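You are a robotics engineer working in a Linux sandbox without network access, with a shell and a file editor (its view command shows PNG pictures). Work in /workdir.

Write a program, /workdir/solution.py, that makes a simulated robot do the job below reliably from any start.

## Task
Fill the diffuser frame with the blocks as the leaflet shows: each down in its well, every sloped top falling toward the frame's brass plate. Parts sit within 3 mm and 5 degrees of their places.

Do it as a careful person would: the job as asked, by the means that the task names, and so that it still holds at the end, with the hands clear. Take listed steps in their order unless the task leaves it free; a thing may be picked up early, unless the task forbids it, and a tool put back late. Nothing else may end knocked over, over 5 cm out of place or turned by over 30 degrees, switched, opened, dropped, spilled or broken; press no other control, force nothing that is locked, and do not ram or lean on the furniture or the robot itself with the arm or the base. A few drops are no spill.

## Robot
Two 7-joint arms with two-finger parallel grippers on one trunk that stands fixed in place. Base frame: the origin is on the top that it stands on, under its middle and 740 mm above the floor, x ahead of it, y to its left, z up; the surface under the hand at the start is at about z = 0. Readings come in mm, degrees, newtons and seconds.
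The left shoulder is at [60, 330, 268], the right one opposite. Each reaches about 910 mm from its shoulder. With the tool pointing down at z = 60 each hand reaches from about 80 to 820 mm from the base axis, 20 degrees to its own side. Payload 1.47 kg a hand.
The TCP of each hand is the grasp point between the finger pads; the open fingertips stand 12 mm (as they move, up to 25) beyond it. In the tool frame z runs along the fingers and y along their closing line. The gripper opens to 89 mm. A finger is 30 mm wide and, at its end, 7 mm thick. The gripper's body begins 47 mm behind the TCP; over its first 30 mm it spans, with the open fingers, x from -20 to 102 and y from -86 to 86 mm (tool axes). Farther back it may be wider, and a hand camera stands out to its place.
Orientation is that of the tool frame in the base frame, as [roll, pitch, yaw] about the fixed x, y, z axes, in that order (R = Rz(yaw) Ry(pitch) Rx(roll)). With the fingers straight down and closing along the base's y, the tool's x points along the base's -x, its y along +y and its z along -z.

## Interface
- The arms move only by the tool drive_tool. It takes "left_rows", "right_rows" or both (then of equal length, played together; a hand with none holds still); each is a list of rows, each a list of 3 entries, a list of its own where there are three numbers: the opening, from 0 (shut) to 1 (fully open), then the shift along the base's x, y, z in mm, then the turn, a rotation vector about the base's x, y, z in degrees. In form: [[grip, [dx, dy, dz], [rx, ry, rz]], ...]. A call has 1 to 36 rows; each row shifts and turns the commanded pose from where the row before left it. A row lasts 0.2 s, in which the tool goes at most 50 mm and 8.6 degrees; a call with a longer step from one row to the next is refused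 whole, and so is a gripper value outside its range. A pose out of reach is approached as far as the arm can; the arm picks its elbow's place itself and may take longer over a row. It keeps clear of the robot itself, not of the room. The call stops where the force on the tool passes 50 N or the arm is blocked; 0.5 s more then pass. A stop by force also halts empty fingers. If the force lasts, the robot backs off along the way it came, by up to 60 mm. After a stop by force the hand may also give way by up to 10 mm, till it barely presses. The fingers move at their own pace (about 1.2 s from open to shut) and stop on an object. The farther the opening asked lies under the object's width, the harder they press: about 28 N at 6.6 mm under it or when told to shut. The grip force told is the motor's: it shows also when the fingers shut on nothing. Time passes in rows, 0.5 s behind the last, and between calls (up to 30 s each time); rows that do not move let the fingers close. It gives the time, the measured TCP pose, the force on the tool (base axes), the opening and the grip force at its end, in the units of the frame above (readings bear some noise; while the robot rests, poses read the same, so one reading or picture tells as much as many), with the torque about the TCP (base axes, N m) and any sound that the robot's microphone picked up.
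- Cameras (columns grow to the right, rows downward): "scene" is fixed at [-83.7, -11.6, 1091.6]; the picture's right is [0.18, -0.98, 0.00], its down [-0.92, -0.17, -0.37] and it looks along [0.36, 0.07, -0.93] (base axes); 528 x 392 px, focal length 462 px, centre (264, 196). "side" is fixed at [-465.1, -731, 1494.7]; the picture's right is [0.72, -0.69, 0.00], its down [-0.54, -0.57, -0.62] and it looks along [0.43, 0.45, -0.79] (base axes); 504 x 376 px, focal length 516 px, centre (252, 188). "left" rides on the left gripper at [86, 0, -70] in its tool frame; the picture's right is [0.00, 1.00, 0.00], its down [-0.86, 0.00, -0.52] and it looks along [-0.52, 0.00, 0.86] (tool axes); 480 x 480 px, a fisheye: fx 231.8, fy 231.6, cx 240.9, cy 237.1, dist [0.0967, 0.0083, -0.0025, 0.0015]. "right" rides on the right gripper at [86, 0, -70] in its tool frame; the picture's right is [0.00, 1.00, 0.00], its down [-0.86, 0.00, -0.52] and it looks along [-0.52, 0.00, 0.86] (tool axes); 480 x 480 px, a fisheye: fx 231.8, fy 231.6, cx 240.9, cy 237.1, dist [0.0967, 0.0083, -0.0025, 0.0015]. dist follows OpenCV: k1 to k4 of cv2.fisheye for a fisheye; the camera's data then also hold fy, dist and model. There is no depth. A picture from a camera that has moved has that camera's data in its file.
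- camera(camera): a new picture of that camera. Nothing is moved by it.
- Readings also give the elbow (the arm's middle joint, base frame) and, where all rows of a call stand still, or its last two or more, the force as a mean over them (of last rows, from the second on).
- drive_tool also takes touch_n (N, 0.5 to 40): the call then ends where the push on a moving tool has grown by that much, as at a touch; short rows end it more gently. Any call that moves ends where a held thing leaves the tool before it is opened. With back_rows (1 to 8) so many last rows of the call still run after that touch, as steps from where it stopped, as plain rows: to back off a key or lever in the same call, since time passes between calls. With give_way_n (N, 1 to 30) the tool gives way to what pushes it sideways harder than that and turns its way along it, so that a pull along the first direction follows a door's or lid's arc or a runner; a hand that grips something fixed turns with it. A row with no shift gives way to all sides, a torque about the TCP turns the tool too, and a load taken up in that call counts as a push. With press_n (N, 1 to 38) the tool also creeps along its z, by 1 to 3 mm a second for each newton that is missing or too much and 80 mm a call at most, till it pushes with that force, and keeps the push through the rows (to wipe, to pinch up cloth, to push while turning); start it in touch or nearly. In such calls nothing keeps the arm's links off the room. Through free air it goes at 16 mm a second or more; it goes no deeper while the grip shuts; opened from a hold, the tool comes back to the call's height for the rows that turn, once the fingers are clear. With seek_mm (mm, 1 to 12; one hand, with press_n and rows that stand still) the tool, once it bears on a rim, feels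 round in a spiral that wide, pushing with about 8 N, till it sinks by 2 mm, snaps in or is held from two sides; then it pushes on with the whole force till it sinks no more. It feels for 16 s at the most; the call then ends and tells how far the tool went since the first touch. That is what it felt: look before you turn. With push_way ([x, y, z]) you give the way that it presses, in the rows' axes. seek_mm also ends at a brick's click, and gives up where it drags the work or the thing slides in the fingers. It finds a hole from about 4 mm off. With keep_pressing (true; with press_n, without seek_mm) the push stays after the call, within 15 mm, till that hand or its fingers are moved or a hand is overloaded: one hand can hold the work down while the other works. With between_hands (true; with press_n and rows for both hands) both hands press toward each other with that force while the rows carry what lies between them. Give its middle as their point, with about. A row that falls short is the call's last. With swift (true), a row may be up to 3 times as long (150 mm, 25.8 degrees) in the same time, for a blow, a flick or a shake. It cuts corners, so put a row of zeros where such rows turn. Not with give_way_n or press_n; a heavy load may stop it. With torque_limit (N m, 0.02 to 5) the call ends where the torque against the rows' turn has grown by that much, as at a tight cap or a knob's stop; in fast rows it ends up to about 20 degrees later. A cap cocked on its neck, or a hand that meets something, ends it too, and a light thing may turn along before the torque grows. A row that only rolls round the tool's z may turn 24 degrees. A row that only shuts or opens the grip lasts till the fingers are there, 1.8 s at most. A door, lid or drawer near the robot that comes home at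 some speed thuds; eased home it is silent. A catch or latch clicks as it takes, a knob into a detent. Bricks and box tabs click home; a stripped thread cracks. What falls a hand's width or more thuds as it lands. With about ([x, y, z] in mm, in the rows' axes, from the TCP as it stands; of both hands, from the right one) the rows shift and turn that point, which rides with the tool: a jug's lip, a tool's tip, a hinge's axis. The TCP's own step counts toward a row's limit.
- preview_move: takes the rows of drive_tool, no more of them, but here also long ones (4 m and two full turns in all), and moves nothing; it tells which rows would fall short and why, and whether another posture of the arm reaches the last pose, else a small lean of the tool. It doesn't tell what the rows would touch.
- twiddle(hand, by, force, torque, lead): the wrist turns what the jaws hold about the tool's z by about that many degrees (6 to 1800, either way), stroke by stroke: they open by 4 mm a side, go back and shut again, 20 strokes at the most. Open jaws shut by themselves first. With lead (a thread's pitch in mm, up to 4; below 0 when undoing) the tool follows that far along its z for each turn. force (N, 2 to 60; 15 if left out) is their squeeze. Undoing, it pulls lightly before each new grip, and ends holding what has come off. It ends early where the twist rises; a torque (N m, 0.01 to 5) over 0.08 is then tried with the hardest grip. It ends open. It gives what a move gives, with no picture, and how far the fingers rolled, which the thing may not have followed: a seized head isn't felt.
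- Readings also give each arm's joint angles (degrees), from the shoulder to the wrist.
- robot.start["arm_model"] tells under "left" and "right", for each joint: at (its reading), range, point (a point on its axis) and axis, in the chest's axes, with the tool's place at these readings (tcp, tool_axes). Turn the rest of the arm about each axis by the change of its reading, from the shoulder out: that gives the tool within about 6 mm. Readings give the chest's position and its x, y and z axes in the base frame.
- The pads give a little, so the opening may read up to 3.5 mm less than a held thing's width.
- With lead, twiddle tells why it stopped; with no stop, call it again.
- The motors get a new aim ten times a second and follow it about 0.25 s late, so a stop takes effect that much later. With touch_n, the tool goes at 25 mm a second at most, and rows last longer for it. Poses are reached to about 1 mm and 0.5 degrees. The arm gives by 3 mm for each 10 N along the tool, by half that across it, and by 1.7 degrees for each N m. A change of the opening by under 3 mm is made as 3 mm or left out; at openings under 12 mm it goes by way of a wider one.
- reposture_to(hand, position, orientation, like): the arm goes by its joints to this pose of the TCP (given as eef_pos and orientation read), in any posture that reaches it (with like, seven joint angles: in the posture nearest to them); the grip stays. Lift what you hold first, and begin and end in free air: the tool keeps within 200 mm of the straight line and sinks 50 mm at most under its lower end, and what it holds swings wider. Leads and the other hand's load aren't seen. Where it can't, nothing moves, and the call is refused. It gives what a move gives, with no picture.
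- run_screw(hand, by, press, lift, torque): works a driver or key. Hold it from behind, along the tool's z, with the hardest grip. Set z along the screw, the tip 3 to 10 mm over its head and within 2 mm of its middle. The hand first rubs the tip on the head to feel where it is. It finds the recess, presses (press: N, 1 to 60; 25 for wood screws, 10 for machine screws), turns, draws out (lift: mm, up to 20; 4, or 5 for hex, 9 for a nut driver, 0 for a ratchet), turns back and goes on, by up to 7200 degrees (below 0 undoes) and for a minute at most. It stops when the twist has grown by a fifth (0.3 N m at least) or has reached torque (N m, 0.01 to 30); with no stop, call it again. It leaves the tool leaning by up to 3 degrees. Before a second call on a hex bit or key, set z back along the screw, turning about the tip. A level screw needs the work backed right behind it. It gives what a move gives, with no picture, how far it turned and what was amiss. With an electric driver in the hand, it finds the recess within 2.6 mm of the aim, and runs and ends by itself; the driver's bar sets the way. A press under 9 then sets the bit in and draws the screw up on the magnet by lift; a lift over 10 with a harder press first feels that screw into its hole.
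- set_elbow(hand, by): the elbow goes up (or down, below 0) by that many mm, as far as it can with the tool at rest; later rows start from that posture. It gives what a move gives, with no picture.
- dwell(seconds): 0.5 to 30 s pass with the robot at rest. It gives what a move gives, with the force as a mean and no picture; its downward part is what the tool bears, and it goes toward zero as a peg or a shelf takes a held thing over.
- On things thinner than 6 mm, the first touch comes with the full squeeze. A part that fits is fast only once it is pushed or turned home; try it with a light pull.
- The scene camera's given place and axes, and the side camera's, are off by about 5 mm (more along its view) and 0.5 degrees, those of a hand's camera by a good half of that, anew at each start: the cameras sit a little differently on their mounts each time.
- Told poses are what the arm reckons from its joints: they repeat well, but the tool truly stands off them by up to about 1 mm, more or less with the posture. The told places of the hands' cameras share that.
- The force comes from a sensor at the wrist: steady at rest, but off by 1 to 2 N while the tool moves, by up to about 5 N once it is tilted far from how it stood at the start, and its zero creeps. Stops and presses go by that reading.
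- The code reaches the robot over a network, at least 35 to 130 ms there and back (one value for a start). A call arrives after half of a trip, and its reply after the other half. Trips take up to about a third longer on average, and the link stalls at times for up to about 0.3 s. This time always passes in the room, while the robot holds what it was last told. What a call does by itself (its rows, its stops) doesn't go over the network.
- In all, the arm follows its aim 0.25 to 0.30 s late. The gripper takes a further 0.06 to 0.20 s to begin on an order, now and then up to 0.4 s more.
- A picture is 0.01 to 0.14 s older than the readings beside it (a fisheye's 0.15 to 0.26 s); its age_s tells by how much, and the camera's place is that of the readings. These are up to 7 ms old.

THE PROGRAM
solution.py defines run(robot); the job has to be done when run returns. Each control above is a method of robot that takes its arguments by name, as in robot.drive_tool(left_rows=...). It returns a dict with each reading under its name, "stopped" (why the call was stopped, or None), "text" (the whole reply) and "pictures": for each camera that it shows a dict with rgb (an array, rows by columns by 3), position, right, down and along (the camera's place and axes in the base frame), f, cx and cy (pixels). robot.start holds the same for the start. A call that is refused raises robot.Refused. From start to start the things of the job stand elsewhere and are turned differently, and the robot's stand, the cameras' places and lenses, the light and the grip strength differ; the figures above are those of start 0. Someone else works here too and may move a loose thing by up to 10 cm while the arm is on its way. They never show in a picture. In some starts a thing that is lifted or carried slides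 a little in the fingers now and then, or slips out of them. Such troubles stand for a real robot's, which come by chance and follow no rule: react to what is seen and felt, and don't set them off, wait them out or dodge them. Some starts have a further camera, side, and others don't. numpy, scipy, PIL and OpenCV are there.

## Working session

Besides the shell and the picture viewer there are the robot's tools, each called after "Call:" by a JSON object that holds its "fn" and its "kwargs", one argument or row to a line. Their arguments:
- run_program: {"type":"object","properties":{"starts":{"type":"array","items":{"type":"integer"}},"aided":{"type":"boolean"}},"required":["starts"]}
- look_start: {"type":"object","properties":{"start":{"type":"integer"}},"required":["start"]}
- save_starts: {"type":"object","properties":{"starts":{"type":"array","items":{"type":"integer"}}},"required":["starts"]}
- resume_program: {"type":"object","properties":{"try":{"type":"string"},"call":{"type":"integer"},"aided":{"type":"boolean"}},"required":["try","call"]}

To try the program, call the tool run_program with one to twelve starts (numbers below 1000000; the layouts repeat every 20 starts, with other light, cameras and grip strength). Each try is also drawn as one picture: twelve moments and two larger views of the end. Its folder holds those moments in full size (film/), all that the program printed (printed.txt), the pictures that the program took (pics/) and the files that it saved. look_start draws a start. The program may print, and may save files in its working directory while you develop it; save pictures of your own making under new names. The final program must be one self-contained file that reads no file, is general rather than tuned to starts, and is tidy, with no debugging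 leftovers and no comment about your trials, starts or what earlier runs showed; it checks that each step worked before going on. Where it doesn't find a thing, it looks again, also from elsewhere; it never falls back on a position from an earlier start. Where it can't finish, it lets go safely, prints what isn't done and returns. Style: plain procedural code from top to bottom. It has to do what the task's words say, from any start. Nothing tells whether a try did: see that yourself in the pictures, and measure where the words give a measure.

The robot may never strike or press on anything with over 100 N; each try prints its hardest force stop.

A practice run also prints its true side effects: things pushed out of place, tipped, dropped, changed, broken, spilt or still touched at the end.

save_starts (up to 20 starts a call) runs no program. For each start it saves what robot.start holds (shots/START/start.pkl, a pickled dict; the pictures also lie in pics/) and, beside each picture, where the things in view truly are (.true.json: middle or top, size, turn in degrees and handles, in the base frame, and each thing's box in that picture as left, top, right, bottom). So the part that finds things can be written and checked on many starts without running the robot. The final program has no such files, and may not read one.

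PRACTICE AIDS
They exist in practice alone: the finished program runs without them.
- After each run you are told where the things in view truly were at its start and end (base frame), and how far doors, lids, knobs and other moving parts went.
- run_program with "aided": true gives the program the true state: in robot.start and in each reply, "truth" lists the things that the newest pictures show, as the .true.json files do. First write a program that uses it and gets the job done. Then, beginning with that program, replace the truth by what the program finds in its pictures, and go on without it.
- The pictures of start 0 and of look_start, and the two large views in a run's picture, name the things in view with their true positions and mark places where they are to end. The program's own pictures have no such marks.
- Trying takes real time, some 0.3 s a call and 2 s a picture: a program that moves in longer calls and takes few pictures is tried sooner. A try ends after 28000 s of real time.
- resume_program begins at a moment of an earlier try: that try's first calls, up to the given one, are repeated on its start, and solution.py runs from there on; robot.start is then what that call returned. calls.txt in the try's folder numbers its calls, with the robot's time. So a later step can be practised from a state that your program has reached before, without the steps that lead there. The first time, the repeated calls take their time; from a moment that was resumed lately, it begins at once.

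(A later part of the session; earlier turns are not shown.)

```bash
cd /workdir && cat src/p6_job.py
```

```text
# ---------------------------------------------------------------- looking round

def find_desk(robot):
    """Finds the mat, which tells where the desk and the walls are."""
    views = [make_view(camera, picture) for camera, picture in robot.start["pictures"].items()]
    for _ in range(3):
        mat = find_mat(views)
        if mat is not None:
            world["mat"] = mat
            return
        for hand in HANDS:
            drive(robot, hand, turned("z", 10 * (hand == "left") - 5) @ raised(tool_pose(hand), 30), touch_n=10)
            arms[hand]["rest"] = posture(hand)
        views = [look(robot, camera) for camera in robot.start["pictures"]]
    raise Trouble("the mat is not to be seen")


def viewpoints(hand):
    """Poses from which a hand's camera takes in the desk and the leaflet, each with some alternatives."""
    centre = pose(world["mat"][:3, 3] * (1, 1, 0))
    goals = [around_foot(hand, [-30, -20, -10, 0], 260, 280), around_foot(hand, [20, 30], 370, 290),
             around_foot(hand, [65, 55], 300, 280)]
    for yaw, ahead, height, lean in ((90, -10, 210, 0), (165, 30, 190, 0), (-10, 0, 240, -15)):
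        goal = centre @ turned("z", yaw * arms[hand]["side"]) @ pointing_down((ahead, 0, height), 0, lean)
        goals.append(raised(goal, np.array([0, 40])))
    if hand == "right" and "plan" not in world:
        goals.append(centre @ pointing_down([(20, -100, 200), (20, -100, 240)], 180, -15))
    return goals


def tour(robot):
    """Pictures from all round. Each tour after the first looks from somewhat other places."""
    world["tours"] += 1
    random = np.random.default_rng(world["tours"])
    views = []
    for hand in sorted(HANDS, key=lambda hand: -np.abs(posture(hand) - arms[hand]["rest"]).max()):
        for goals in viewpoints(hand):
            if world["tours"] > 1:
                aside = pose(random.uniform(-70, 70, (3, 3)) * (1, 1, 0.3)) @ goals[0]
                goals = np.concatenate([aside @ turned("z", random.uniform(-30, 30, 3)), goals])
            try:
                travel_to(robot, hand, goals)
            except Trouble:
                continue
            views.append(look(robot, hand))
    return views


def set_frame(frame):
    """The seated blocks go with the frame."""
    world["frame"] = frame
    for block in seated_blocks():
        block["pose"] = well_pose(block["well"])


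def well_of(block):
    """The well of its colour in which a block sits as it should, or None."""
    for well in open_wells(block["colour"]):
        proper = dict(block, pose=well_pose(well))
        if length(middle(block) - middle(proper)) < 4 and length(turn_between(block["pose"], proper["pose"])) < 0.1:
            return well
    return None


def gone(block, views):
    """Whether the views show something else where a block was last known to be."""
    corners = carry(block["pose"], block_corners(block["colour"]))
    faces = corners[FACE_CORNERS]
    points = (0.6 * faces + 0.4 * faces.mean(1, keepdims=True)).reshape(-1, 3)
    shapes = scene_solids() + [leaflet_solid()]
    votes = [sample(view["evidence"][block["colour"]], project(view, points[in_sight(view, points, shapes)]))
             for view in views if length(eye(view)[:3, 3] - points.mean(0)) < 450]
    votes = np.concatenate(votes + [[]])
    return len(votes) > 3 and np.mean(votes > -0.5) < 0.5


def forget(block):
    world["blocks"] = [known for known in world["blocks"] if known is not block]


def confirm(block, views):
    """Whether new views show a block where it was known to be, with its top sloping as it did.
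    Corrects the pose of a loose block by them."""
    colour, shapes = block["colour"], scene_solids(block)
    views = nearest_views(views, colour, block["pose"], shapes)
    at, score, count = fit(colour, block["pose"], views, CLOSE, shapes)
    rolled = best_fit(colour, block["pose"] @ turned("z", [90, 180, 270]), views, CLOSE, shapes)[0]
    if gone(block, views) or (count > 20 and score < max(0.25, rolled - 0.1)):
        return False
    if not block["well"]:
        block["pose"] = at
    return True


def check_upright(block, views):
    """A seated block that has been tipped, and is stuck like that in its well, counts as loose again."""
    colour, shapes = block["colour"], scene_solids(block)
    views = nearest_views(views, colour, block["pose"], shapes)
    score, at = best_fit(colour, [block["pose"]], views, (3, 3, 2, 5, 5, 4), shapes)
    if tilt(at) > 5 and score > best_fit(colour, [block["pose"]], views, CLOSE, shapes)[0] + 0.13:
        block.update(pose=at, well=None)


def find_again(block, views):
    """Whether a loose block is still about where it was, in whatever way it lies there."""
    score, block["pose"] = fit_block(block["colour"], block["pose"], views, scene_solids(block))
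    return score > 0.33 and not gone(block, views)


def survey(robot):
    """Finds the frame, the leaflet's plan and the blocks, or checks what is known of them."""
    for _ in range(3):
        views = tour(robot)
        frame = find_frame(views)
        if frame is None:
            continue
        set_frame(frame)
        if "plan" not in world:
            calibrate(views)
            guesses = world["mat"] @ pose(grid([-12, 0, 12], [-12, 0, 12], [0]).reshape(-1, 3))
            world["mat"] = best_fit("mat", guesses, views, RESTING, ())[1]
            world.update(read_leaflet(views))
            if "plan" not in world:
                continue
            find_blocks(views)
            calibrate(views)
        for block in seated_blocks():
            check_upright(block, views)
        for block in world["blocks"]:
            if not (confirm if block["well"] else find_again)(block, views):
                forget(block)
        if any(map(missing, COLOURS)):
            find_blocks(views)
        for block in world["blocks"]:
            block["well"] = block["well"] or well_of(block)
        if not any(map(missing, COLOURS)):
            return
    if "plan" not in world:
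        raise Trouble("the frame and the leaflet are not to be seen")


# ---------------------------------------------------------------- handling a block

def holding(hand):
    return abs(now[hand + "_gripper_width"] - 2 * HALF) < 6


def lower(robot, hand, goal):
    """Goes down to a pose, and gives up at a touch."""
    stopped = drive(robot, hand, goal, step=10, touch_n=8)
    if stopped:
        raise Trouble(f"the {hand} hand did not get down: {stopped}")
    if length(tool_pose(hand)[:3, 3] - goal[:3, 3]) > 4:
        raise NoWay(f"the {hand} hand does not reach down there")


def pick(robot, move):
    """Takes a block up, looking at it and its neighbours twice on the way down."""
    hand, block, grasp = move["hand"], move["block"], np.linalg.inv(move["load"]["grip"])
    near = [known for known in loose_blocks() if length(middle(known) - middle(block)) < 170]
    travel(robot, hand, move["above"])
    set_fingers(robot, hand, move["opening"])
    views = []
    for last_look in (False, True):
        views.append(look(robot, hand))
        if any(gone(known, views[-1:]) for known in near) or not confirm(block, views):
            raise Trouble(f"the {block['colour']} block or one near it is not where it was")
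        tool = block["pose"] @ grasp
        fingers = carry_spheres(tool, finger_spheres(move["opening"]))
        clear = block_solid(block)["corners"][:, 2].max() + 15 - (fingers[:, 2] - fingers[:, 3]).min()
        drive(robot, hand, raised(tool, tool_pose(hand)[2, 3] - tool[2, 3]))
        lower(robot, hand, raised(tool, 0 if last_look else clear))
    set_fingers(robot, hand, 0)
    if not holding(hand):
        raise Trouble(f"the fingers did not shut on the {block['colour']} block")
    forget(block)
    arms[hand]["load"] = dict(move["load"])
    rise(robot, hand)


def held_block(hand):
    load = arms[hand]["load"]
    return {"colour": load["colour"], "pose": tool_pose(hand) @ load["grip"], "well": None}


def measure_grip(hand, view):
    """Finds how the block sits in the fingers now. Returns how far it has slid, or None if that is not to be seen."""
    load, tool = arms[hand]["load"], tool_pose(hand)
    colour, before = load["colour"], tool @ load["grip"]
    spread, shapes = (5, 1.5, 5, 0.4, 6, 0.4), scene_solids()

    def slid(at):
        return length(carry(at, block_corners(colour)) - carry(before, block_corners(colour))).max()

    slides = grid(np.arange(-24, 25, 8), [0], np.arange(-8, 33, 8), [0], [-14, 0, 14], [0]).reshape(-1, 6)
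    fits = [best_fit(colour, [tool @ twisted(slide) @ load["grip"]], [view], spread, shapes, tool)
            for slide in slides if length(slide[:3]) < 35]
    score, at = max(fits, key=lambda pair: pair[0] - slid(pair[1]) / 300 - max(0, (pair[1] - before)[2, 3]) / 150)
    otherwise = best_fit(colour, lookalikes(colour, at)[1:], [view], spread, shapes, tool)
    if otherwise[0] > max(score + 0.1, 0.5):
        score, at = otherwise
    if score < 0.28:
        return None
    load["grip"] = np.linalg.inv(tool) @ at
    return slid(at)


def follow_frame(hand, view):
    """Finds the frame again in a view from over it. Returns how far it has moved."""
    before = world["frame"]
    shapes = [block_solid(block) for block in loose_blocks() + [held_block(hand)]]
    frame, score, _ = fit("frame", before, [view], (4, 4, 1, 0.005, 0.005, 2), shapes, riders=seated_blocks())
    if score < 0.25:
        raise Trouble("the frame is not where it was")
    set_frame(frame)
    return length(frame[:3, 3] - before[:3, 3])


def all_as_planned(robot, hand, well):
    """Measures the held block and, over a well, the frame. Returns whether they have stayed near their places."""
    view = look(robot, hand)
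    if not holding(hand):
        raise Trouble(f"the block slipped out of the {hand} hand")
    slid = measure_grip(hand, view)
    if not well:
        return slid is None or slid < 8
    return slid is not None and slid + follow_frame(hand, view) < 8


def height_over(hand, place):
    return held_block(hand)["pose"][2, 3] - place[2, 3]


def bring_down(robot, hand, target, well):
    """Lowers the held block to its place, taking aim high over it and again before its foot goes out
    of sight between its neighbours. Returns whether it got there."""
    tops = [shape["corners"][:, 2].max() - target[2, 3] for shape in block_solids()
            if length((shape["corners"].mean(0) - target[:3, 3])[:2]) < 1.2 * PITCH]
    for height in (max(tops + [READY_HEIGHT]), READY_HEIGHT):
        if not all_as_planned(robot, hand, well):
            return False
        place = well_pose(well) if well else target
        drive(robot, hand, tool_over(hand, place, height_over(hand, place)), touch_n=8)
        if drive(robot, hand, tool_over(hand, place, height), step=10, touch_n=6):
            return False
    height = release_height(hand, place)
    if height is None:
        return False
    drive(robot, hand, tool_over(hand, place, height), step=2, touch_n=16 if well else 5)
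    return holding(hand) and height_over(hand, place) < RELEASE_HEIGHTS[-1] + 2


def put(robot, hand, targets):
    """Sets the held block down at the first of the targets that it can be taken to, and checks it there."""
    for _ in range(6):
        above, target, well = plan_put(hand, targets)
        travel(robot, hand, above)
        if bring_down(robot, hand, target, well):
            break
    else:
        world["failed"].append((hand, tool_pose(hand)))
        raise Trouble("the block does not go down into its place")
    block = dict(held_block(hand), pose=well_pose(well) if well else target)
    let_go(robot, hand)
    world["blocks"].append(block)
    if not confirm(block, [look(robot, hand)]):
        forget(block)
        raise Trouble(f"the {block['colour']} block did not stay where it was put")
    block["well"] = well_of(block)
    set_frame(world["frame"])


def let_go(robot, hand):
    arms[hand]["load"] = None
    if arms[hand]["opening"] < RELEASE_OPENING:
        set_fingers(robot, hand, np.clip(now[hand + "_gripper_width"] + 10, RELEASE_OPENING, FULL_OPENING))
    rise(robot, hand)


def get_clear(robot, hand):
    """After a step that did not work: sets down what the hand still holds, and goes up."""
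    try:
        if arms[hand]["load"] and holding(hand):
            put(robot, hand, aside_targets(held_block(hand)))
    except (Trouble, robot.Refused):
        if arms[hand]["load"] and holding(hand):
            drive(robot, hand, raised(tool_pose(hand), -tool_pose(hand)[2, 3]), step=5, touch_n=5)
    let_go(robot, hand)


# ---------------------------------------------------------------- the job

def make_move(robot, move):
    """Takes a block to its target. If that fails, notes the grasp and gets the hand clear."""
    hand = move["hand"]
    try:
        pick(robot, move)
        targets = [(move["target"], move["well"], 0)]
        put(robot, hand, targets + (well_targets(held_block(hand)) if move["well"] else []))
    except (Trouble, robot.Refused) as trouble:
        grasp = move["block"]["pose"] @ np.linalg.inv(move["load"]["grip"])
        world["failed"] += [(hand, grasp)] * (TRIES_PER_GRASP if isinstance(trouble, NoWay) else 1)
        get_clear(robot, hand)
        raise


def fill_frame(robot):
    """Puts the blocks in, colour by colour, and ends once a last look round finds them all in place."""
    setbacks = 0
    for _ in range(60):
        if not next_colour():
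            survey(robot)
        if not next_colour():
            return
        try:
            move = next_move()
            if not move:
                raise Trouble(f"no {next_colour()} block can be taken")
            make_move(robot, move)
            setbacks = 0 if move["well"] else setbacks
        except (Trouble, robot.Refused) as trouble:
            setbacks += 1
            if setbacks > 8:
                raise
            print(f"Looking again: {trouble}")
            survey(robot)


def report():
    seated = [block["colour"] for block in seated_blocks()]
    left = [f"{COUNT[colour] - seated.count(colour)} {colour}" for colour in COLOURS
            if seated.count(colour) < COUNT[colour]]
    if left:
        print(f"Not done: these blocks are not in their wells: {', '.join(left)}.")
    else:
        print("All blocks are in their wells.")


def run(robot):
    for state in (now, arms, mounts, neutrals, world):
        state.clear()
    world.update(blocks=[], failed=[], tours=0)
    read(robot.start)
    for hand in HANDS:
        set_up_arm(robot, hand)
    try:
        find_desk(robot)
        for hand in HANDS:
            park(robot, hand)
        survey(robot)
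        fill_frame(robot)
        for hand in HANDS:
            park(robot, hand)
    except (Trouble, robot.Refused) as trouble:
        print(f"Stopped: {trouble}")
    report()
```

```bash
cd /workdir && cat src/p5_plan.py
```

```text
# ---------------------------------------------------------------- planning a move

OPENINGS = (60.0, 50.0)                 # to take a block: the usual one, and one for tight places
RELEASE_OPENING = 50.0
READY_HEIGHT = 21.0                     # of a block's foot over its place, for the last look
RELEASE_HEIGHTS = np.array([-1.0, 1, 3, 5])     # a block may slide the last bit into its well by itself
TRIES_PER_GRASP = 3
EASY = -2.0                             # a move that costs less is good enough


def all_grasps(colour):
    """Tool poses in the block's own frame, and for each the share of the pads that lies on the block."""
    top, tip = HEIGHT[colour], fingertip(2 * HALF)
    heights = np.unique(np.maximum([top - 9, top - 13, top - 19, top - 30, top / 2, 0], 16))
    leans = (0, 8, -8, 16, -16) + tuple(sign * lean for lean in range(30, 181, 15) for sign in (1, -1))[:-1]
    height, side, lean, depth = grid(heights, (0, 90, 180, 270), leans, (-8.5, -2, 6, 11, 16)).reshape(-1, 4).T
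    grasps = pointing_down(np.outer(height, (0, 0, 1)), side, lean) @ pose(np.outer(depth - tip, (0, 0, 1)))
    pads = grid(np.linspace(-13.5, 13.5, 10), (-HALF + 1, HALF - 1), tip - np.arange(1, 38, 2)).reshape(-1, 3)
    shape = solid(block_corners(colour))
    on_block = distance_to(shape, carry(grasps, pads)).reshape(len(grasps), 10, 2, -1) < 0
    share = on_block.mean((1, 3)).min(1)
    good = (share > 0.3) & (solid_gaps(carry_spheres(grasps, PALM), [shape]) > 10)
    return grasps[good], share[good]


def hover(tools, load):
    """The tool poses straight above these at which the hand and its load are at carrying height."""
    lowest = carry(tools @ load["grip"], block_corners(load["colour"]))[..., 2].min(-1)
    spheres = carry_spheres(tools, hand_spheres(OPENINGS[0]))
    return raised(tools, CARRY_Z + 4 - np.minimum(lowest, (spheres[..., 2] - spheres[..., 3]).min(-1)))


def hand_room(tools, opening, shapes):
    """The gap that the hand keeps on its way straight down to each pose; none where it points up."""
    room = np.where(tools[:, 2, 2] < -0.2, 40.0, -1)
    for lift in (0, 10, 20, 35, 50, 70, 90):
        free = room > 0
        if free.any():
            spheres = carry_spheres(raised(tools[free], lift), hand_spheres(opening))
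            room[free] = np.minimum(room[free], solid_gaps(spheres, shapes))
    return room


def way_down(hand, tool, load, opening, shapes):
    """The best posture high above a tool pose from which the arm can go straight down to it, and the
    room that the arm has to spare; None if there is no such posture."""
    q, _ = postures(hand, tool[None])
    q = q[clearance(hand, q, opening, shapes) > 0]
    if not len(q):
        return None
    path, good = follow(hand, q, np.tile(tool, (len(q), 1, 1)), np.tile(hover(tool, load), (len(q), 1, 1)))
    path = np.concatenate([q[None], path[1:-1:2], path[-1:]])
    spare, own = (clearance(hand, path.reshape(-1, 7), opening, near).reshape(len(path), -1).min(0)
                  for near in (shapes, []))
    spare = np.min([spare, clearance(hand, path[-1], opening, travel_bounds(load)),
                    clearance(hand, path[-1], OPENINGS[0], [], load)], 0)
    swivel = np.abs(path[..., 2]).max(0)
    worth = np.where(good & (spare > 0) & (swivel < 1.4), np.minimum(own, 25) - 6 * swivel, -np.inf)
    return (path[-1, worth.argmax()], own[worth.argmax()]) if np.isfinite(worth.max()) else None


def reachable(hand, tools, opening, shapes):
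    """A quick test of many tool poses: can the arm take them up at all?"""
    good = np.zeros(len(tools), bool)
    if len(tools):
        q, which = postures(hand, tools)
        good[which[clearance(hand, q, opening, shapes) > -3]] = True
    return good


def uncovered(block, at):
    """Whether a block can go straight up from a pose, or down to it, without meeting another."""
    spheres = carry_spheres(raised(at, np.arange(10, 130, 10)), block_spheres(block["colour"]))
    return solid_gaps(spheres, block_solids(block)).min() > -4


def failures(hand, tools):
    """How often this hand has failed at about these poses."""
    count = np.zeros(len(tools))
    for which, failed in world["failed"]:
        if which == hand:
            count += (length(tools[:, :3, 3] - failed[:3, 3]) < 30) & (length(turn_between(tools, failed)) < 0.3)
    return count


def plan_move(block, targets):
    """The best way to take a block to one of the targets (pose, well or None, extra cost), or None."""
    if not uncovered(block, block["pose"]):
        return None
    grasps, share = all_grasps(block["colour"])
    picks, shapes = block["pose"] @ grasps, obstacles(without=block)
    rooms = np.array([hand_room(picks, opening, shapes) for opening in OPENINGS])
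    narrow = rooms[1] > rooms[0] + 2
    narrow &= rooms[0] < 6
    room = np.where(narrow, rooms[1], rooms[0])
    lever = length((carry(picks, np.array([[0, 0, 10.0]]))[:, 0] - middle(block))[:, :2])
    cost = (narrow + tilt(picks @ turned("x", 180)) / 60 + lever / 100
            - 5 * np.minimum(share, 0.7) - np.minimum(room, 8) / 5)
    usable = np.flatnonzero(room > 2)
    options = []
    for index, (target, well, extra) in enumerate(targets):
        puts = target @ grasps[usable]
        room = hand_room(puts, RELEASE_OPENING, shapes)
        fits = room > (2 if well else 5)
        total = (cost[usable] + extra + tilt(puts @ turned("x", 180)) / (25 if well else 60)
                 + np.maximum(8 - room, 0) / 4)
        options += [(value, grasp, index) for value, grasp in zip(total[fits], usable[fits])]
    nearest_first = sorted(HANDS, key=lambda hand: length(middle(block) - arms[hand]["foot"]))
    ways, best = {}, None
    for rank, hand in enumerate(nearest_first):
        wanted = np.unique([grasp for _, grasp, _ in options]).astype(int)
        failed = failures(hand, picks)
        wanted = wanted[failed[wanted] < TRIES_PER_GRASP]
        can_pick = set(wanted[reachable(hand, picks[wanted], OPENINGS[1], shapes)])
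        left = sorted((value + 1.5 * failed[grasp] ** 2, grasp, index)
                      for value, grasp, index in options if grasp in can_pick)[:400]
        puts = np.reshape([targets[index][0] @ grasps[grasp] for _, grasp, index in left], (-1, 4, 4))
        left = list(itertools.compress(left, reachable(hand, puts, RELEASE_OPENING, shapes)))
        for value, grasp, index in left[:60]:
            value += 0.7 * rank
            if best and value > best["cost"] - 0.05:
                break
            load = {"colour": block["colour"], "grip": np.linalg.inv(grasps[grasp])}
            opening, (target, well, _) = OPENINGS[int(narrow[grasp])], targets[index]
            if (hand, grasp) not in ways:
                ways[hand, grasp] = way_down(hand, picks[grasp], load, opening, shapes)
            way = ways[hand, grasp]
            put = way and way_down(hand, target @ grasps[grasp], load, RELEASE_OPENING, shapes)
            if put:
                value += max(0, 18 - min(way[1], put[1])) / 9
                if not best or value < best["cost"]:
                    best = {"cost": value, "block": block, "hand": hand, "load": load, "opening": opening,
                            "above": way[0], "target": target, "well": well}
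    return best


def tool_over(hand, place, height):
    return raised(place, height) @ np.linalg.inv(arms[hand]["load"]["grip"])


def release_height(hand, place):
    """How low over its place the held block can go, so that the opening fingers drag no neighbour; or None."""
    room = hand_room(tool_over(hand, place, RELEASE_HEIGHTS), RELEASE_OPENING, obstacles())
    return next(iter(RELEASE_HEIGHTS[room > 3]), None)


def plan_put(hand, targets):
    """The first target that the held block can be taken to, as it sits in the fingers: (posture, pose, well)."""
    load, shapes = arms[hand]["load"], obstacles()
    for target, well, _ in targets:
        target = well_pose(well) if well else target
        height = release_height(hand, target)
        way = height and way_down(hand, tool_over(hand, target, max(height, 3)), load, RELEASE_OPENING, shapes)
        if way:
            return way[0], target, well
    raise Trouble(f"the {load['colour']} block can't be taken to its place in this grip")


def free_spots(block, lying, away_from=()):
    """Flat places for a block with room around them, best those on the mat where the hands work at ease."""
    places = desk_places()[::3, ::3].reshape(-1, 3)
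    inside = inside_by(world["mat"], MAT_SIZE, places)
    places[:, 2] = MAT_SIZE[2] * (inside > 0)
    reach = max(30.0, lying * (HEIGHT[block["colour"]] / 2 + 8))
    shapes = scene_solids(block) + room_solids(-400)
    room = np.min([distance_to(shape, places + (0, 0, 20)) for shape in shapes], 0) - reach
    from_feet = np.min([length(places - arms[hand]["foot"]) for hand in HANDS], 0)
    worth = (np.minimum(room, 90) + 25 * (inside > 0) - np.abs(from_feet - 330) / 6
             - np.abs(places[:, 1] - world["mat"][1, 3]) / 15 - length(places - middle(block)) / 25)
    low, high = np.array(DESK)[:, :2] + world["mat"][:2, 3]
    good = np.all((places[:, :2] > low + reach + 80) & (places[:, :2] < high - reach - 60), 1)
    good &= (np.abs(inside) > reach + 8) & (room > 12) & (from_feet > 130 + reach) & (length(places) > 100 + reach)
    for point in away_from:
        good &= length((places - point)[:, :2]) > 150
    for _, failed in world["failed"]:
        worth -= 40 * (length((places - failed[:3, 3])[:, :2]) < 60)
    spots = []
    while len(spots) < 4 and good.any():
        spots.append(places[np.where(good, worth, -np.inf).argmax()])
        good &= length(places - spots[-1]) > 100
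    return spots


def open_wells(colour):
    taken = [block["well"] for block in world["blocks"]]
    return [well for well, wanted in world["plan"].items() if wanted == colour and well not in taken]


def well_targets(block):
    return [(well_pose(well), well, length(well_pose(well)[:3, 3] - middle(block)) / 400)
            for well in open_wells(block["colour"]) if uncovered(block, well_pose(well))]


def standing_targets(spot):
    return [(pose(spot) @ turned("z", yaw), None, 0.3 if yaw % 90 else 0) for yaw in range(0, 360, 45)]


def lying_targets(colour, spot, yaw):
    at = pose(spot + (0, 0, HALF)) @ turned("z", yaw) @ turned("y", -90)
    return [(centred(colour, at @ turned("z", roll)), None, 0) for roll in (0, 90, 180, 270)]


def aside_targets(block, away_from=()):
    """Poses in free places, standing or lying."""
    targets = [target for spot in free_spots(block, False, away_from)[:2] for target in standing_targets(spot)]
    for spot, yaw in itertools.product(free_spots(block, True, away_from)[:2], (0, 90, 180, 270)):
        targets += [(at, None, 1.5) for at, _, _ in lying_targets(block["colour"], spot, yaw)]
    return targets


def cheapest(moves):
    """The first of the moves that is easy, or else the best of them; None if there is none."""
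    found = []
    for move in filter(None, moves):
        if move["cost"] < EASY:
            return move
        found.append(move)
    return min(found, key=lambda move: move["cost"], default=None)


def followed_by(next_step, move):
    """The move, rated by the harder of itself and the next step; None if either can't be made."""
    if not move:
        return None
    block, here = move["block"], move["block"]["pose"]
    block["pose"] = move["target"]
    sequel = next_step(block)
    block["pose"] = here
    return sequel and dict(move, cost=max(move["cost"], sequel["cost"]))


def into_well(block):
    ready = block["colour"] == next_colour() and tilt(block["pose"]) < 45
    return plan_move(block, well_targets(block)) if ready else None


def stand_up(block):
    """A move that stands a block where it can be taken into its well."""
    moves = (plan_move(block, standing_targets(spot)) for spot in free_spots(block, False))
    due = block["colour"] == next_colour()
    return cheapest(followed_by(into_well, move) if due else move for move in moves)


def lay_handy(block):
    """A move that lays a block where it can be stood up."""
    ways = itertools.product(free_spots(block, True), (0, 90, -90, 180))
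    moves = (plan_move(block, lying_targets(block["colour"], spot, yaw)) for spot, yaw in ways)
    return cheapest(followed_by(stand_up, move) for move in moves)


def set_aside(block, away_from=()):
    return plan_move(block, aside_targets(block, away_from))


def off_frame(block):
    return cheapest(step(block) for step in (stand_up, set_aside))


def make_room(block):
    """A move that takes away a neighbour, seated or not, that keeps the hand from a block."""
    blocks = world["blocks"]
    near = sorted(blocks, key=lambda known: length((middle(known) - middle(block))[:2]))[1:8]
    for group in itertools.chain(*(itertools.combinations(near, count) for count in (1, 2, len(near)))):
        world["blocks"] = [known for known in blocks if not any(known is member for member in group)]
        helps = set_aside(block)
        world["blocks"] = blocks
        for neighbour in group if helps else ():
            move = off_frame(neighbour)
            if move:
                return move
    return None


def next_colour():
    return next((colour for colour in COLOURS if open_wells(colour)), None)


def astray(block):
    """Whether a loose block lies on the frame, or was found to be hemmed in beside it."""
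    return block.get("hemmed") or inside_by(world["frame"], FRAME_SIZE, middle(block)[None])[0] > -HALF


def next_move():
    """First clears the frame of stray blocks. Then takes a block of the colour that is due into its well,
    by way of another place if need be; failing that, clears away a block that is in the way."""
    loose = loose_blocks()
    strays = list(filter(astray, loose))
    for step, block in itertools.product((into_well, off_frame, make_room), strays):
        move = step(block)
        if move:
            return move
    due = sorted((block for block in loose if block["colour"] == next_colour()),
                 key=lambda block: (tilt(block["pose"]) > 8, length(middle(block) - world["frame"][:3, 3])))
    for step, block in itertools.product((into_well, stand_up, lay_handy), due):
        move = step(block)
        if move:
            return move
    if not due:
        return None
    needed = np.array([middle(block) for block in due] + [target[:3, 3] for target, _, _ in well_targets(due[0])])
    gaps = [length((needed - middle(block))[:, :2]).min() for block in loose]
    for index in np.argsort(gaps):
        move = 0 < gaps[index] < 145 and set_aside(loose[index], needed)
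        if move:
            return move
    for block in due:
        block["hemmed"] = True
    return next(filter(None, map(make_room, due)), None)
```

```bash
cd /workdir && cat src/p2_motion.py && cat t_case.py && cat t_fuzz.py && cat devlog.py && cat devdrop.py
```

```text
# ---------------------------------------------------------------- keeping clear

def room_solids(floor):
    boxes = WALLS + (((-1500, -1500, -500), (1500, 1500, floor)),)
    return [furniture_solid(*box) for box in boxes] + [leaflet_solid()]


def block_solids(without=None):
    return [block_solid(block) for block in world["blocks"] if block is not without]


def scene_solids(without=None):
    return frame_solids() + block_solids(without)


def obstacles(without=None):
    """The solids that a hand has to keep clear of at its work."""
    return room_solids(0) + [mat_solid()] + scene_solids(without)


def travel_height(load):
    return CARRY_Z if load else TRAVEL_Z


def travel_bounds(load):
    """The solids that a hand has to keep clear of on its way."""
    return room_solids(travel_height(load) - 10)


def clearance(hand, q, opening, shapes, load=None):
    """For a stack of postures, the room to spare with the other arm at rest; below zero is too little."""
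    strangers = np.vstack([POST, arm_spheres(other(hand), arms[other(hand)]["rest"]) + (0, 0, 0, 35)])
    spare = []
    for first in range(0, len(q), 100):
        parts = body_spheres(hand, q[first:first + 100], opening, load)
        open_hand = carry_spheres(forward(hand, q[first:first + 100])[1], hand_spheres(FULL_OPENING))
        trunk, moving = np.concatenate(parts[:3], 1), np.concatenate(parts[1:], 1)
        low, high = moving[..., :3].min((0, 1)) - 200, moving[..., :3].max((0, 1)) + 200
        near = np.all((strangers[:, :3] > low) & (strangers[:, :3] < high), 1)
        near[0] = True
        spare.append(np.min([
            solid_gaps(np.concatenate(parts[2:5], 1), shapes) - 22,
            solid_gaps(np.concatenate(parts[5:7], 1), shapes) - 14,
            solid_gaps(parts[7], shapes) - 1,
            sphere_gaps(moving, strangers[near]) - 16,
            sphere_gaps(np.concatenate(parts[5:], 1), trunk) - 15,
            sphere_gaps(open_hand, trunk) - 28,
            sphere_gaps(parts[7], np.concatenate(parts[3:6], 1)) - 10], 0))
    return np.concatenate(spare) if spare else np.zeros(0)


def joint_line(start, end):
    return np.linspace(start, end, 2 + int(length((end - start) * (1, 1, 1, 1, 0.7, 0.7, 0.4)) / 0.045))


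def find_route(hand, goal, seed):
    """Postures to pass on the way to the goal, with straight moves of the joints between them."""
    start, arm = posture(hand), arms[hand]
    shapes = travel_bounds(arm["load"])

    def spare(q):
        return clearance(hand, q, arm["opening"], shapes, arm["load"])

    needed = min(3.0, spare(np.array([start, goal])).min() - 2)
    if spare(joint_line(start, goal)).min() > needed:
        return [goal]
    random = np.random.default_rng(seed)
    along, inward, pull, scatter = random.uniform(0, 1, (4, 800, 1))
    folded = np.radians([0, -30, 0, 125, 0, 85, 0]) + inward * np.radians([0, -30, 0, 40, 0, -10, 0])
    nodes = start + along * (goal - start)
    nodes += np.sqrt(pull) * (folded - nodes) * (0, 1, 1, 1, 1, 1, 0)
    nodes += (0.04 + 0.4 * scatter ** 2) * random.normal(0, 1, nodes.shape) * (1, 1, 1, 1, 1, 1, 2)
    nodes = np.clip(nodes, arm["limits"][0] + 0.1, arm["limits"][1] - 0.1)
    nodes = np.vstack([start, goal, *arm["passed"][-10:], nodes[spare(nodes) > 12][:120 + 40 * seed]])
    costs = length((nodes[:, None] - nodes) * (1, 1, 1, 1, 0.6, 0.6, 0.4)) ** 1.15 + 0.4
    costs[0, 1] = costs[1, 0] = np.inf
    checked = set()
    for _ in range(200 + 100 * seed):
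        total, before = shortest_path(costs, indices=1, return_predecessors=True)
        if not np.isfinite(total[0]):
            break
        route = [0]
        while route[-1] != 1:
            route.append(before[route[-1]])
        for a, b in zip(route, route[1:]):
            if (a, b) not in checked and spare(joint_line(nodes[a], nodes[b])).min() <= needed:
                costs[a, b] = costs[b, a] = np.inf
                break
            checked.add((a, b))
        else:
            return list(nodes[route[1:]])
    return None


# ---------------------------------------------------------------- moving

def read(reply):
    now.update({name: value for name, value in reply.items() if name != "pictures"})
    return reply


def grip_value(hand):
    return 0.0 if arms[hand]["load"] else arms[hand]["opening"] / FULL_OPENING


def rows_to(hand, goal, step):
    start = tool_pose(hand)
    shift, turn = goal[:3, 3] - start[:3, 3], np.degrees(turn_between(start, goal))
    count = int(np.ceil(max(length(shift) / step, length(turn) / 6, 1)))
    return [[grip_value(hand), list(shift / count), list(turn / count)]] * count


def drive(robot, hand, goal, step=35.0, **options):
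    """Moves the tool straight to the goal. Returns why it stopped short, or None."""
    rows = rows_to(hand, goal, step)
    for first in range(0, len(rows), 36):
        stopped = read(robot.drive_tool(**{hand + "_rows": rows[first:first + 36]}, **options))["stopped"]
        if stopped:
            return stopped
    return None


def set_fingers(robot, hand, opening):
    rows = [[opening / FULL_OPENING, [0, 0, 0], [0, 0, 0]]] * 2
    read(robot.drive_tool(**{hand + "_rows": rows}))
    arms[hand]["opening"] = opening or 2 * HALF


def rise(robot, hand):
    """Takes the hand and its load straight up to travelling height."""
    tool = tool_pose(hand)
    spheres = carry_spheres(tool, hand_spheres(arms[hand]["opening"], arms[hand]["load"]))
    short = travel_height(arms[hand]["load"]) + 4 - (spheres[:, 2] - spheres[:, 3]).min()
    stopped = short > 8 and drive(robot, hand, raised(tool, short), step=20)
    if stopped:
        raise Trouble(f"the {hand} hand stopped on its way up: {stopped}")


def short_hops(hand, start, end):
    """Splits a move of the joints, so that in each hop the tool stays near the straight line."""
    places = forward(hand, np.linspace(start, end, 11))[1][:, :3, 3]
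    bow = length(places - np.linspace(places[0], places[-1], 11)).max()
    sag = min(places[0, 2], places[-1, 2]) - places[:, 2].min()
    if bow < 110 and sag < 30:
        return [end]
    return short_hops(hand, start, (start + end) / 2) + short_hops(hand, (start + end) / 2, end)


def travel(robot, hand, goal):
    """Takes the arm to a posture through free air. Only one arm is away from its rest at a time."""
    if np.abs(posture(other(hand)) - arms[other(hand)]["rest"]).max() > 0.05:
        park(robot, other(hand))
    rise(robot, hand)
    for seed in range(4):
        try:
            for node in find_route(hand, goal, seed) or ():
                for hop in short_hops(hand, posture(hand), node):
                    arms[hand]["passed"].append(hop)
                    tool = forward(hand, hop[None])[1][0]
                    angles = Rotation.from_matrix(tool[:3, :3]).as_euler("xyz", degrees=True)
                    reply = read(robot.reposture_to(hand=hand, position=list(tool[:3, 3]),
                                                    orientation=list(angles), like=list(np.degrees(hop))))
                    if reply["stopped"]:
                        raise Trouble(f"the {hand} arm stopped on its way: {reply['stopped']}")
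        except robot.Refused:
            continue
        astray = length((arm_spheres(hand, posture(hand)) - arm_spheres(hand, goal))[:, :3])
        if astray.max() < 60 and astray[-1] < 8:
            return
    raise NoWay(f"no way found for the {hand} arm")


def travel_to(robot, hand, goals):
    """Takes the tool to the first of these poses that the arm can get to."""
    arm = arms[hand]
    q, which = postures(hand, np.reshape(goals, (-1, 4, 4)))
    spare = clearance(hand, q, arm["opening"], travel_bounds(arm["load"]), arm["load"])
    cost = 3 * which + np.abs(q[:, 2]) - np.minimum(spare, 20) / 10
    usable = [index for index in np.argsort(cost) if spare[index] > 3]
    if not usable:
        raise NoWay(f"the {hand} arm can't take up that pose")
    travel(robot, hand, q[usable[0]])


def around_foot(hand, azimuth, radius, height, lean=0.0):
    """A pose that looks back at the arm's own foot; the azimuth counts toward the robot's middle."""
    yaw = arms[hand]["side"] * np.asarray(azimuth, float)
    return pose(arms[hand]["foot"]) @ turned("z", yaw) @ pointing_down((radius, 0, height), 0, lean)


def park(robot, hand):
    """Takes an arm out of the way, to where it then rests."""
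    try:
        travel_to(robot, hand, around_foot(hand, [-15, 0, 10], 230, 340))
    finally:
        arms[hand]["rest"] = posture(hand)


exec(open('t_plan.py').read().split("if __name__")[0])
BASE={(370,103):'018_start60',(319,104):'019_start41',(369,53):'019_start42',(370,-48):'019_start66',(319,53):'018_start72'}
def case(mat,colour,lying,spot,yaw,roll=0):
    shot(BASE[mat],17); world['failed']=[]; prep(); spot=np.array([*spot,0.])
    spot[2]=8*(inside_by(world['mat'],MAT_SIZE,spot[None])[0]>0)
    at=lying_targets(colour,spot,yaw)[roll][0] if lying else pose(spot)@turned('z',yaw)
    b=min((x for x in world['blocks'] if x['colour']==colour),key=lambda x:length(middle(x)-spot)); forget(b); b['pose']=at
    for x in world['blocks']:
        if COLOURS.index(x['colour'])<=COLOURS.index(colour): x['well']=open_wells(x['colour'])[0]; x['pose']=well_pose(x['well'])
    world['blocks'].append(b); return b
CASES=[((370,-48),'red',0,(127,423),165),((369,53),'yellow',1,(171,533),159),((319,104),'yellow',1,(173,348),280),((370,103),'yellow',1,(195,564),7),
((370,-48),'yellow',1,(157,425),280),((369,53),'red',1,(285,529),353),((370,-48),'yellow',1,(109,427),340),((319,53),'blue',1,(281,534),8)]
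exec(open('t_plan.py').read().split("if __name__")[0])
rnd=np.random.default_rng(int(sys.argv[1])); bases=['018_start60:17','019_start41:17','019_start42:17','019_start66:17','018_start72:17']
import io,contextlib
n=0
while n<int(sys.argv[2]):
    base=rnd.choice(bases); r,_,k=base.partition(':'); shot(r,int(k)); world['failed']=[]; prep()
    colour=rnd.choice(COLOURS[1:]); lying=rnd.random()<0.55; hand=rnd.choice(HANDS)
    if rnd.random()<0.8:
        az=rnd.uniform(-110,110); rr=rnd.uniform(105,150)
        spot=arms[hand]['foot']+rr*np.array([np.cos(np.radians(az)),np.sin(np.radians(az)),0])
    else: spot=np.array([rnd.uniform(120,300),world['mat'][1,3]+rnd.uniform(450,490),0])
    spot[2]=8*(inside_by(world['mat'],MAT_SIZE,spot[None])[0]>0); yaw=rnd.uniform(0,360)
    at=lying_targets(colour,spot,yaw)[rnd.integers(4)][0] if lying else pose(spot)@turned('z',yaw)
    b=min((x for x in world['blocks'] if x['colour']==colour),key=lambda x:length(middle(x)-spot)); forget(b); b['pose']=at
    for x in world['blocks']:
        if COLOURS.index(x['colour'])<=COLOURS.index(colour): x['well']=open_wells(x['colour'])[rnd.integers(len(open_wells(x['colour'])))]; x['pose']=well_pose(x['well'])
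    C=block_solid(b)['corners']-world['mat'][:3,3]
    gap=min(distance_to(block_solid(b),arms[h]['foot'][None]+(0,0,20))[0] for h in HANDS)
    if gap<84 or C[:,1].max()>515 or C[:,1].min()<-465 or C[:,0].min()<-400 or solid_gaps(carry_spheres(at,block_spheres(colour)),block_solids())<8: continue
    world['blocks'].append(b); n+=1; res=[]; t=time.time()
    for _ in range(6):
        if b['well']: break
        m=next_move()
        if not m: res.append('STUCK'); break
        res.append('%s%s %.1f'%(m['hand'][0],'' if m['block'] is b else '*',m['cost'])); m['block'].update(pose=m['target'],well=m['well'],hemmed=False)
    print(world['mat'][:2,3].round(),colour,'L' if lying else 'S',spot[:2].round(),'yaw %.0f gap %.0f'%(yaw,gap),res,'%.0fs'%(time.time()-t),flush=True)


# ======== development logging
import pickle, time as _time
_shots = []; _t0 = _time.time(); _print = print
def print(*a, **k):
    with open('log.txt', 'a') as f: _print(*a, file=f)
    if str(a[0]).startswith(('All', 'Not done', 'Stopped')): _print(*a)
def _desc(at, kind=None):
    c = at[:3, 3] if kind in (None, 'frame') else carry(at, np.array([[0, 0, HEIGHT[kind] / 2 + 2.9]]))[0]
    return '(%.1f %.1f %.1f) yaw %.1f tilt %.1f' % (*c, np.degrees(np.arctan2(at[1, 0], at[0, 0])), tilt(at))
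def _truth(at, kind):
    T = now.get('truth')
    if not T: return ''
    c = carry(at, np.array([[0, 0, 14 if kind == 'frame' else HEIGHT[kind] / 2 + 2.9]]))[0]
    t = min(T, key=lambda t: length(c - t['centre']))
    return ' | true %s yaw %s tilt %s err %s' % (t['centre'], t['yaw'], t['tilt'], (c - t['centre']).round(1).tolist())
def _log(*a): print('[%4.0f|%4.0f]' % (now['t'], _time.time() - _t0), *a, flush=True)
def _wrap(name, after=None, before=None):
    f = globals()[name]
    def g(*a, **k):
        b = before(*a, **k) if before else None
        r = f(*a, **k)
        if after: after(r, *a, **k)
        return r
    globals()[name] = g
_last = {}
_make_view = make_view
def make_view(camera, picture):
    import copy
    _shots.append(dict(cam=camera, tag='', pic=picture, truth=now.get('truth'), now={k: v for k, v in now.items() if k not in ('truth', 'arm_model', 'text')},
                       world=copy.deepcopy(world), mounts=dict(mounts), arms={h: {k: copy.deepcopy(arms[h][k]) for k in ('load', 'opening', 'rest')} for h in HANDS}))
    return _make_view(camera, picture)
_wrap('best_fit', after=lambda r, *a, **k: _last.setdefault('scores', []).append(round(float(r[0]), 2)))
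_wrap('fit', after=lambda r, *a, **k: (_last.update(fit=r), _last.setdefault('fits', []).append(r[1:])))
_wrap('fit_block', after=lambda r, *a, **k: _last.update(fb=r))
def _after_survey(r, robot):
    _log('survey done #%d' % len(_shots), 'frame', _desc(world['frame']), _truth(world['frame'], 'frame'), 'missing', [missing(c) for c in COLOURS], 'seated', sum(bool(b['well']) for b in world['blocks']))
    for b in world['blocks']:
        if not b['well'] and (tilt(b['pose']) > 1 or inside_by(world['frame'], FRAME_SIZE, middle(b)[None])[0] > -20): print('       ', b['colour'], _desc(b['pose'], b['colour']), _truth(b['pose'], b['colour']))
_wrap('survey', after=_after_survey)
_wrap('tour', after=lambda r, robot: _log('tour', len(r), 'views up to #%d' % (len(_shots) - 1)))
def _before_move(robot, m):
    b = m['block']; G = np.linalg.inv(m['load']['grip']); X = turned('x', 180)
    _log('MOVE', b['colour'], m['hand'], _desc(b['pose'], b['colour']), 'lean %.0f>%.0f' % (tilt(b['pose'] @ G @ X), tilt(m['target'] @ G @ X)), 'across' if abs(G[0, 1]) > .5 else 'along',
         'depth %.0f open %d cost %.1f' % (HEIGHT[b['colour']] - (G @ pose((0, 0, 24)))[2, 3], m['opening'], m['cost']), '->', tuple(map(int, m['well'])) if m['well'] else _desc(m['target']))
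_wrap('make_move', before=_before_move)
def _after_confirm(r, b, views):
    if len(views) <= 2 or not r: _log('   confirm #%d' % (len(_shots) - 1), r, b['colour'], b['well'] and tuple(map(int, b['well'])), _desc(b['pose'], b['colour']), 'score %.2f n %d' % _last['fits'][0], 'rolled', _last['scores'], _truth(b['pose'], b['colour']))
_wrap('confirm', after=_after_confirm, before=lambda *a: _last.update(scores=[], fits=[]))
_wrap('gone', after=lambda r, b, v: r and _log('   GONE #%d' % (len(_shots) - 1), b['colour'], _desc(b['pose'], b['colour']), _truth(b['pose'], b['colour'])))
_wrap('find_again', after=lambda r, b, v: r or _log('   not found again', b['colour'], _desc(b['pose'], b['colour']), _last['fb'][0], _truth(b['pose'], b['colour'])))
_wrap('measure_grip', before=lambda *a: _last.update(scores=[]), after=lambda r, h, v: _log('   grip #%d moved %.1f' % (len(_shots) - 1, -1 if r is None else r), [max(_last['scores'][:-1]), _last['scores'][-1]], _desc(held_block(h)['pose'], arms[h]['load']['colour']), _truth(held_block(h)['pose'], arms[h]['load']['colour'])))
_wrap('follow_frame', after=lambda r, h, v: _log('   frame moved %.1f score %.2f n %d' % (r, *_last['fit'][1:]), _desc(world['frame']), _truth(world['frame'], 'frame')))
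def _after_drive(r, robot, hand, goal, step=35, **k):
    if r or step == 2: _log('   drive', 'off', (tool_pose(hand)[:3, 3] - goal[:3, 3]).round(1).tolist(), 'F', now[hand + '_wrist_force'], 'w', now[hand + '_gripper_width'], str(r)[:90])
_wrap('drive', after=_after_drive)
_wrap('get_clear', before=lambda robot, h: _log('GET CLEAR', h, repr(__import__('sys').exc_info()[1])[:200]))
_run = run
def run(robot):
    _rep = robot.reposture_to
    class _R:
        Refused = robot.Refused; start = robot.start
        def __getattr__(self, n):
            f = getattr(robot, n)
            def g(**k):
                try: r = f(**k)
                except robot.Refused as e:
                    _log('   REFUSED', n, str(e)[:300], {a: np.round(b).tolist() for a, b in k.items() if a in ('position', 'like')}, np.round(now[k.get('hand', 'left') + '_joint angles']).tolist()); raise
                if n == 'reposture_to' and (r['stopped'] or np.abs(np.subtract(r[k['hand'] + '_joint angles'], k['like'])).max() > 15): _log('   REPOSTURE', r['stopped'], np.round(k['like']).tolist(), np.round(r[k['hand'] + '_joint angles']).tolist())
                return r
            return g
    try:
        _run(_R())
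    finally:
        for s in _shots: s['pic'] = dict(s['pic'], rgb=cv2.imencode('.png', s['pic']['rgb'])[1])
        pickle.dump(_shots, open('shots.pkl', 'wb'))
        _log('end')

# ======== development only: drops over the frame
_bring_down = bring_down
_drops = {}
def bring_down(robot, hand, target, well):
    if 'rnd' not in _drops:
        _drops['rnd'] = rnd = np.random.default_rng(int(robot.start['pictures']['scene']['rgb'].sum()))
        _drops['at'] = set(rnd.choice(np.arange(5, 15), 2, replace=False).tolist())
    n = sum(bool(b['well']) for b in world['blocks'])
    if well and n in _drops['at']:
        _drops['at'].discard(n); rnd = _drops['rnd']
        shift = rnd.uniform(-45, 45, 2); shift = np.append(shift, 0)
        read(robot.drive_tool(**{hand + '_rows': [[0, list(shift / 3), [0, 0, float(rnd.uniform(-8, 8))]]] * 3}))
        read(robot.drive_tool(**{hand + '_rows': [[0.75, [0, 0, 0], [0, 0, 0]]] * 2}))
        read(robot.drive_tool(**{hand + '_rows': [[0, [0, 0, 0], [0, 0, 0]]] * 2}))
        _log('INJECTED DROP', n, arms[hand]['load']['colour'])
    return _bring_down(robot, hand, target, well)
```

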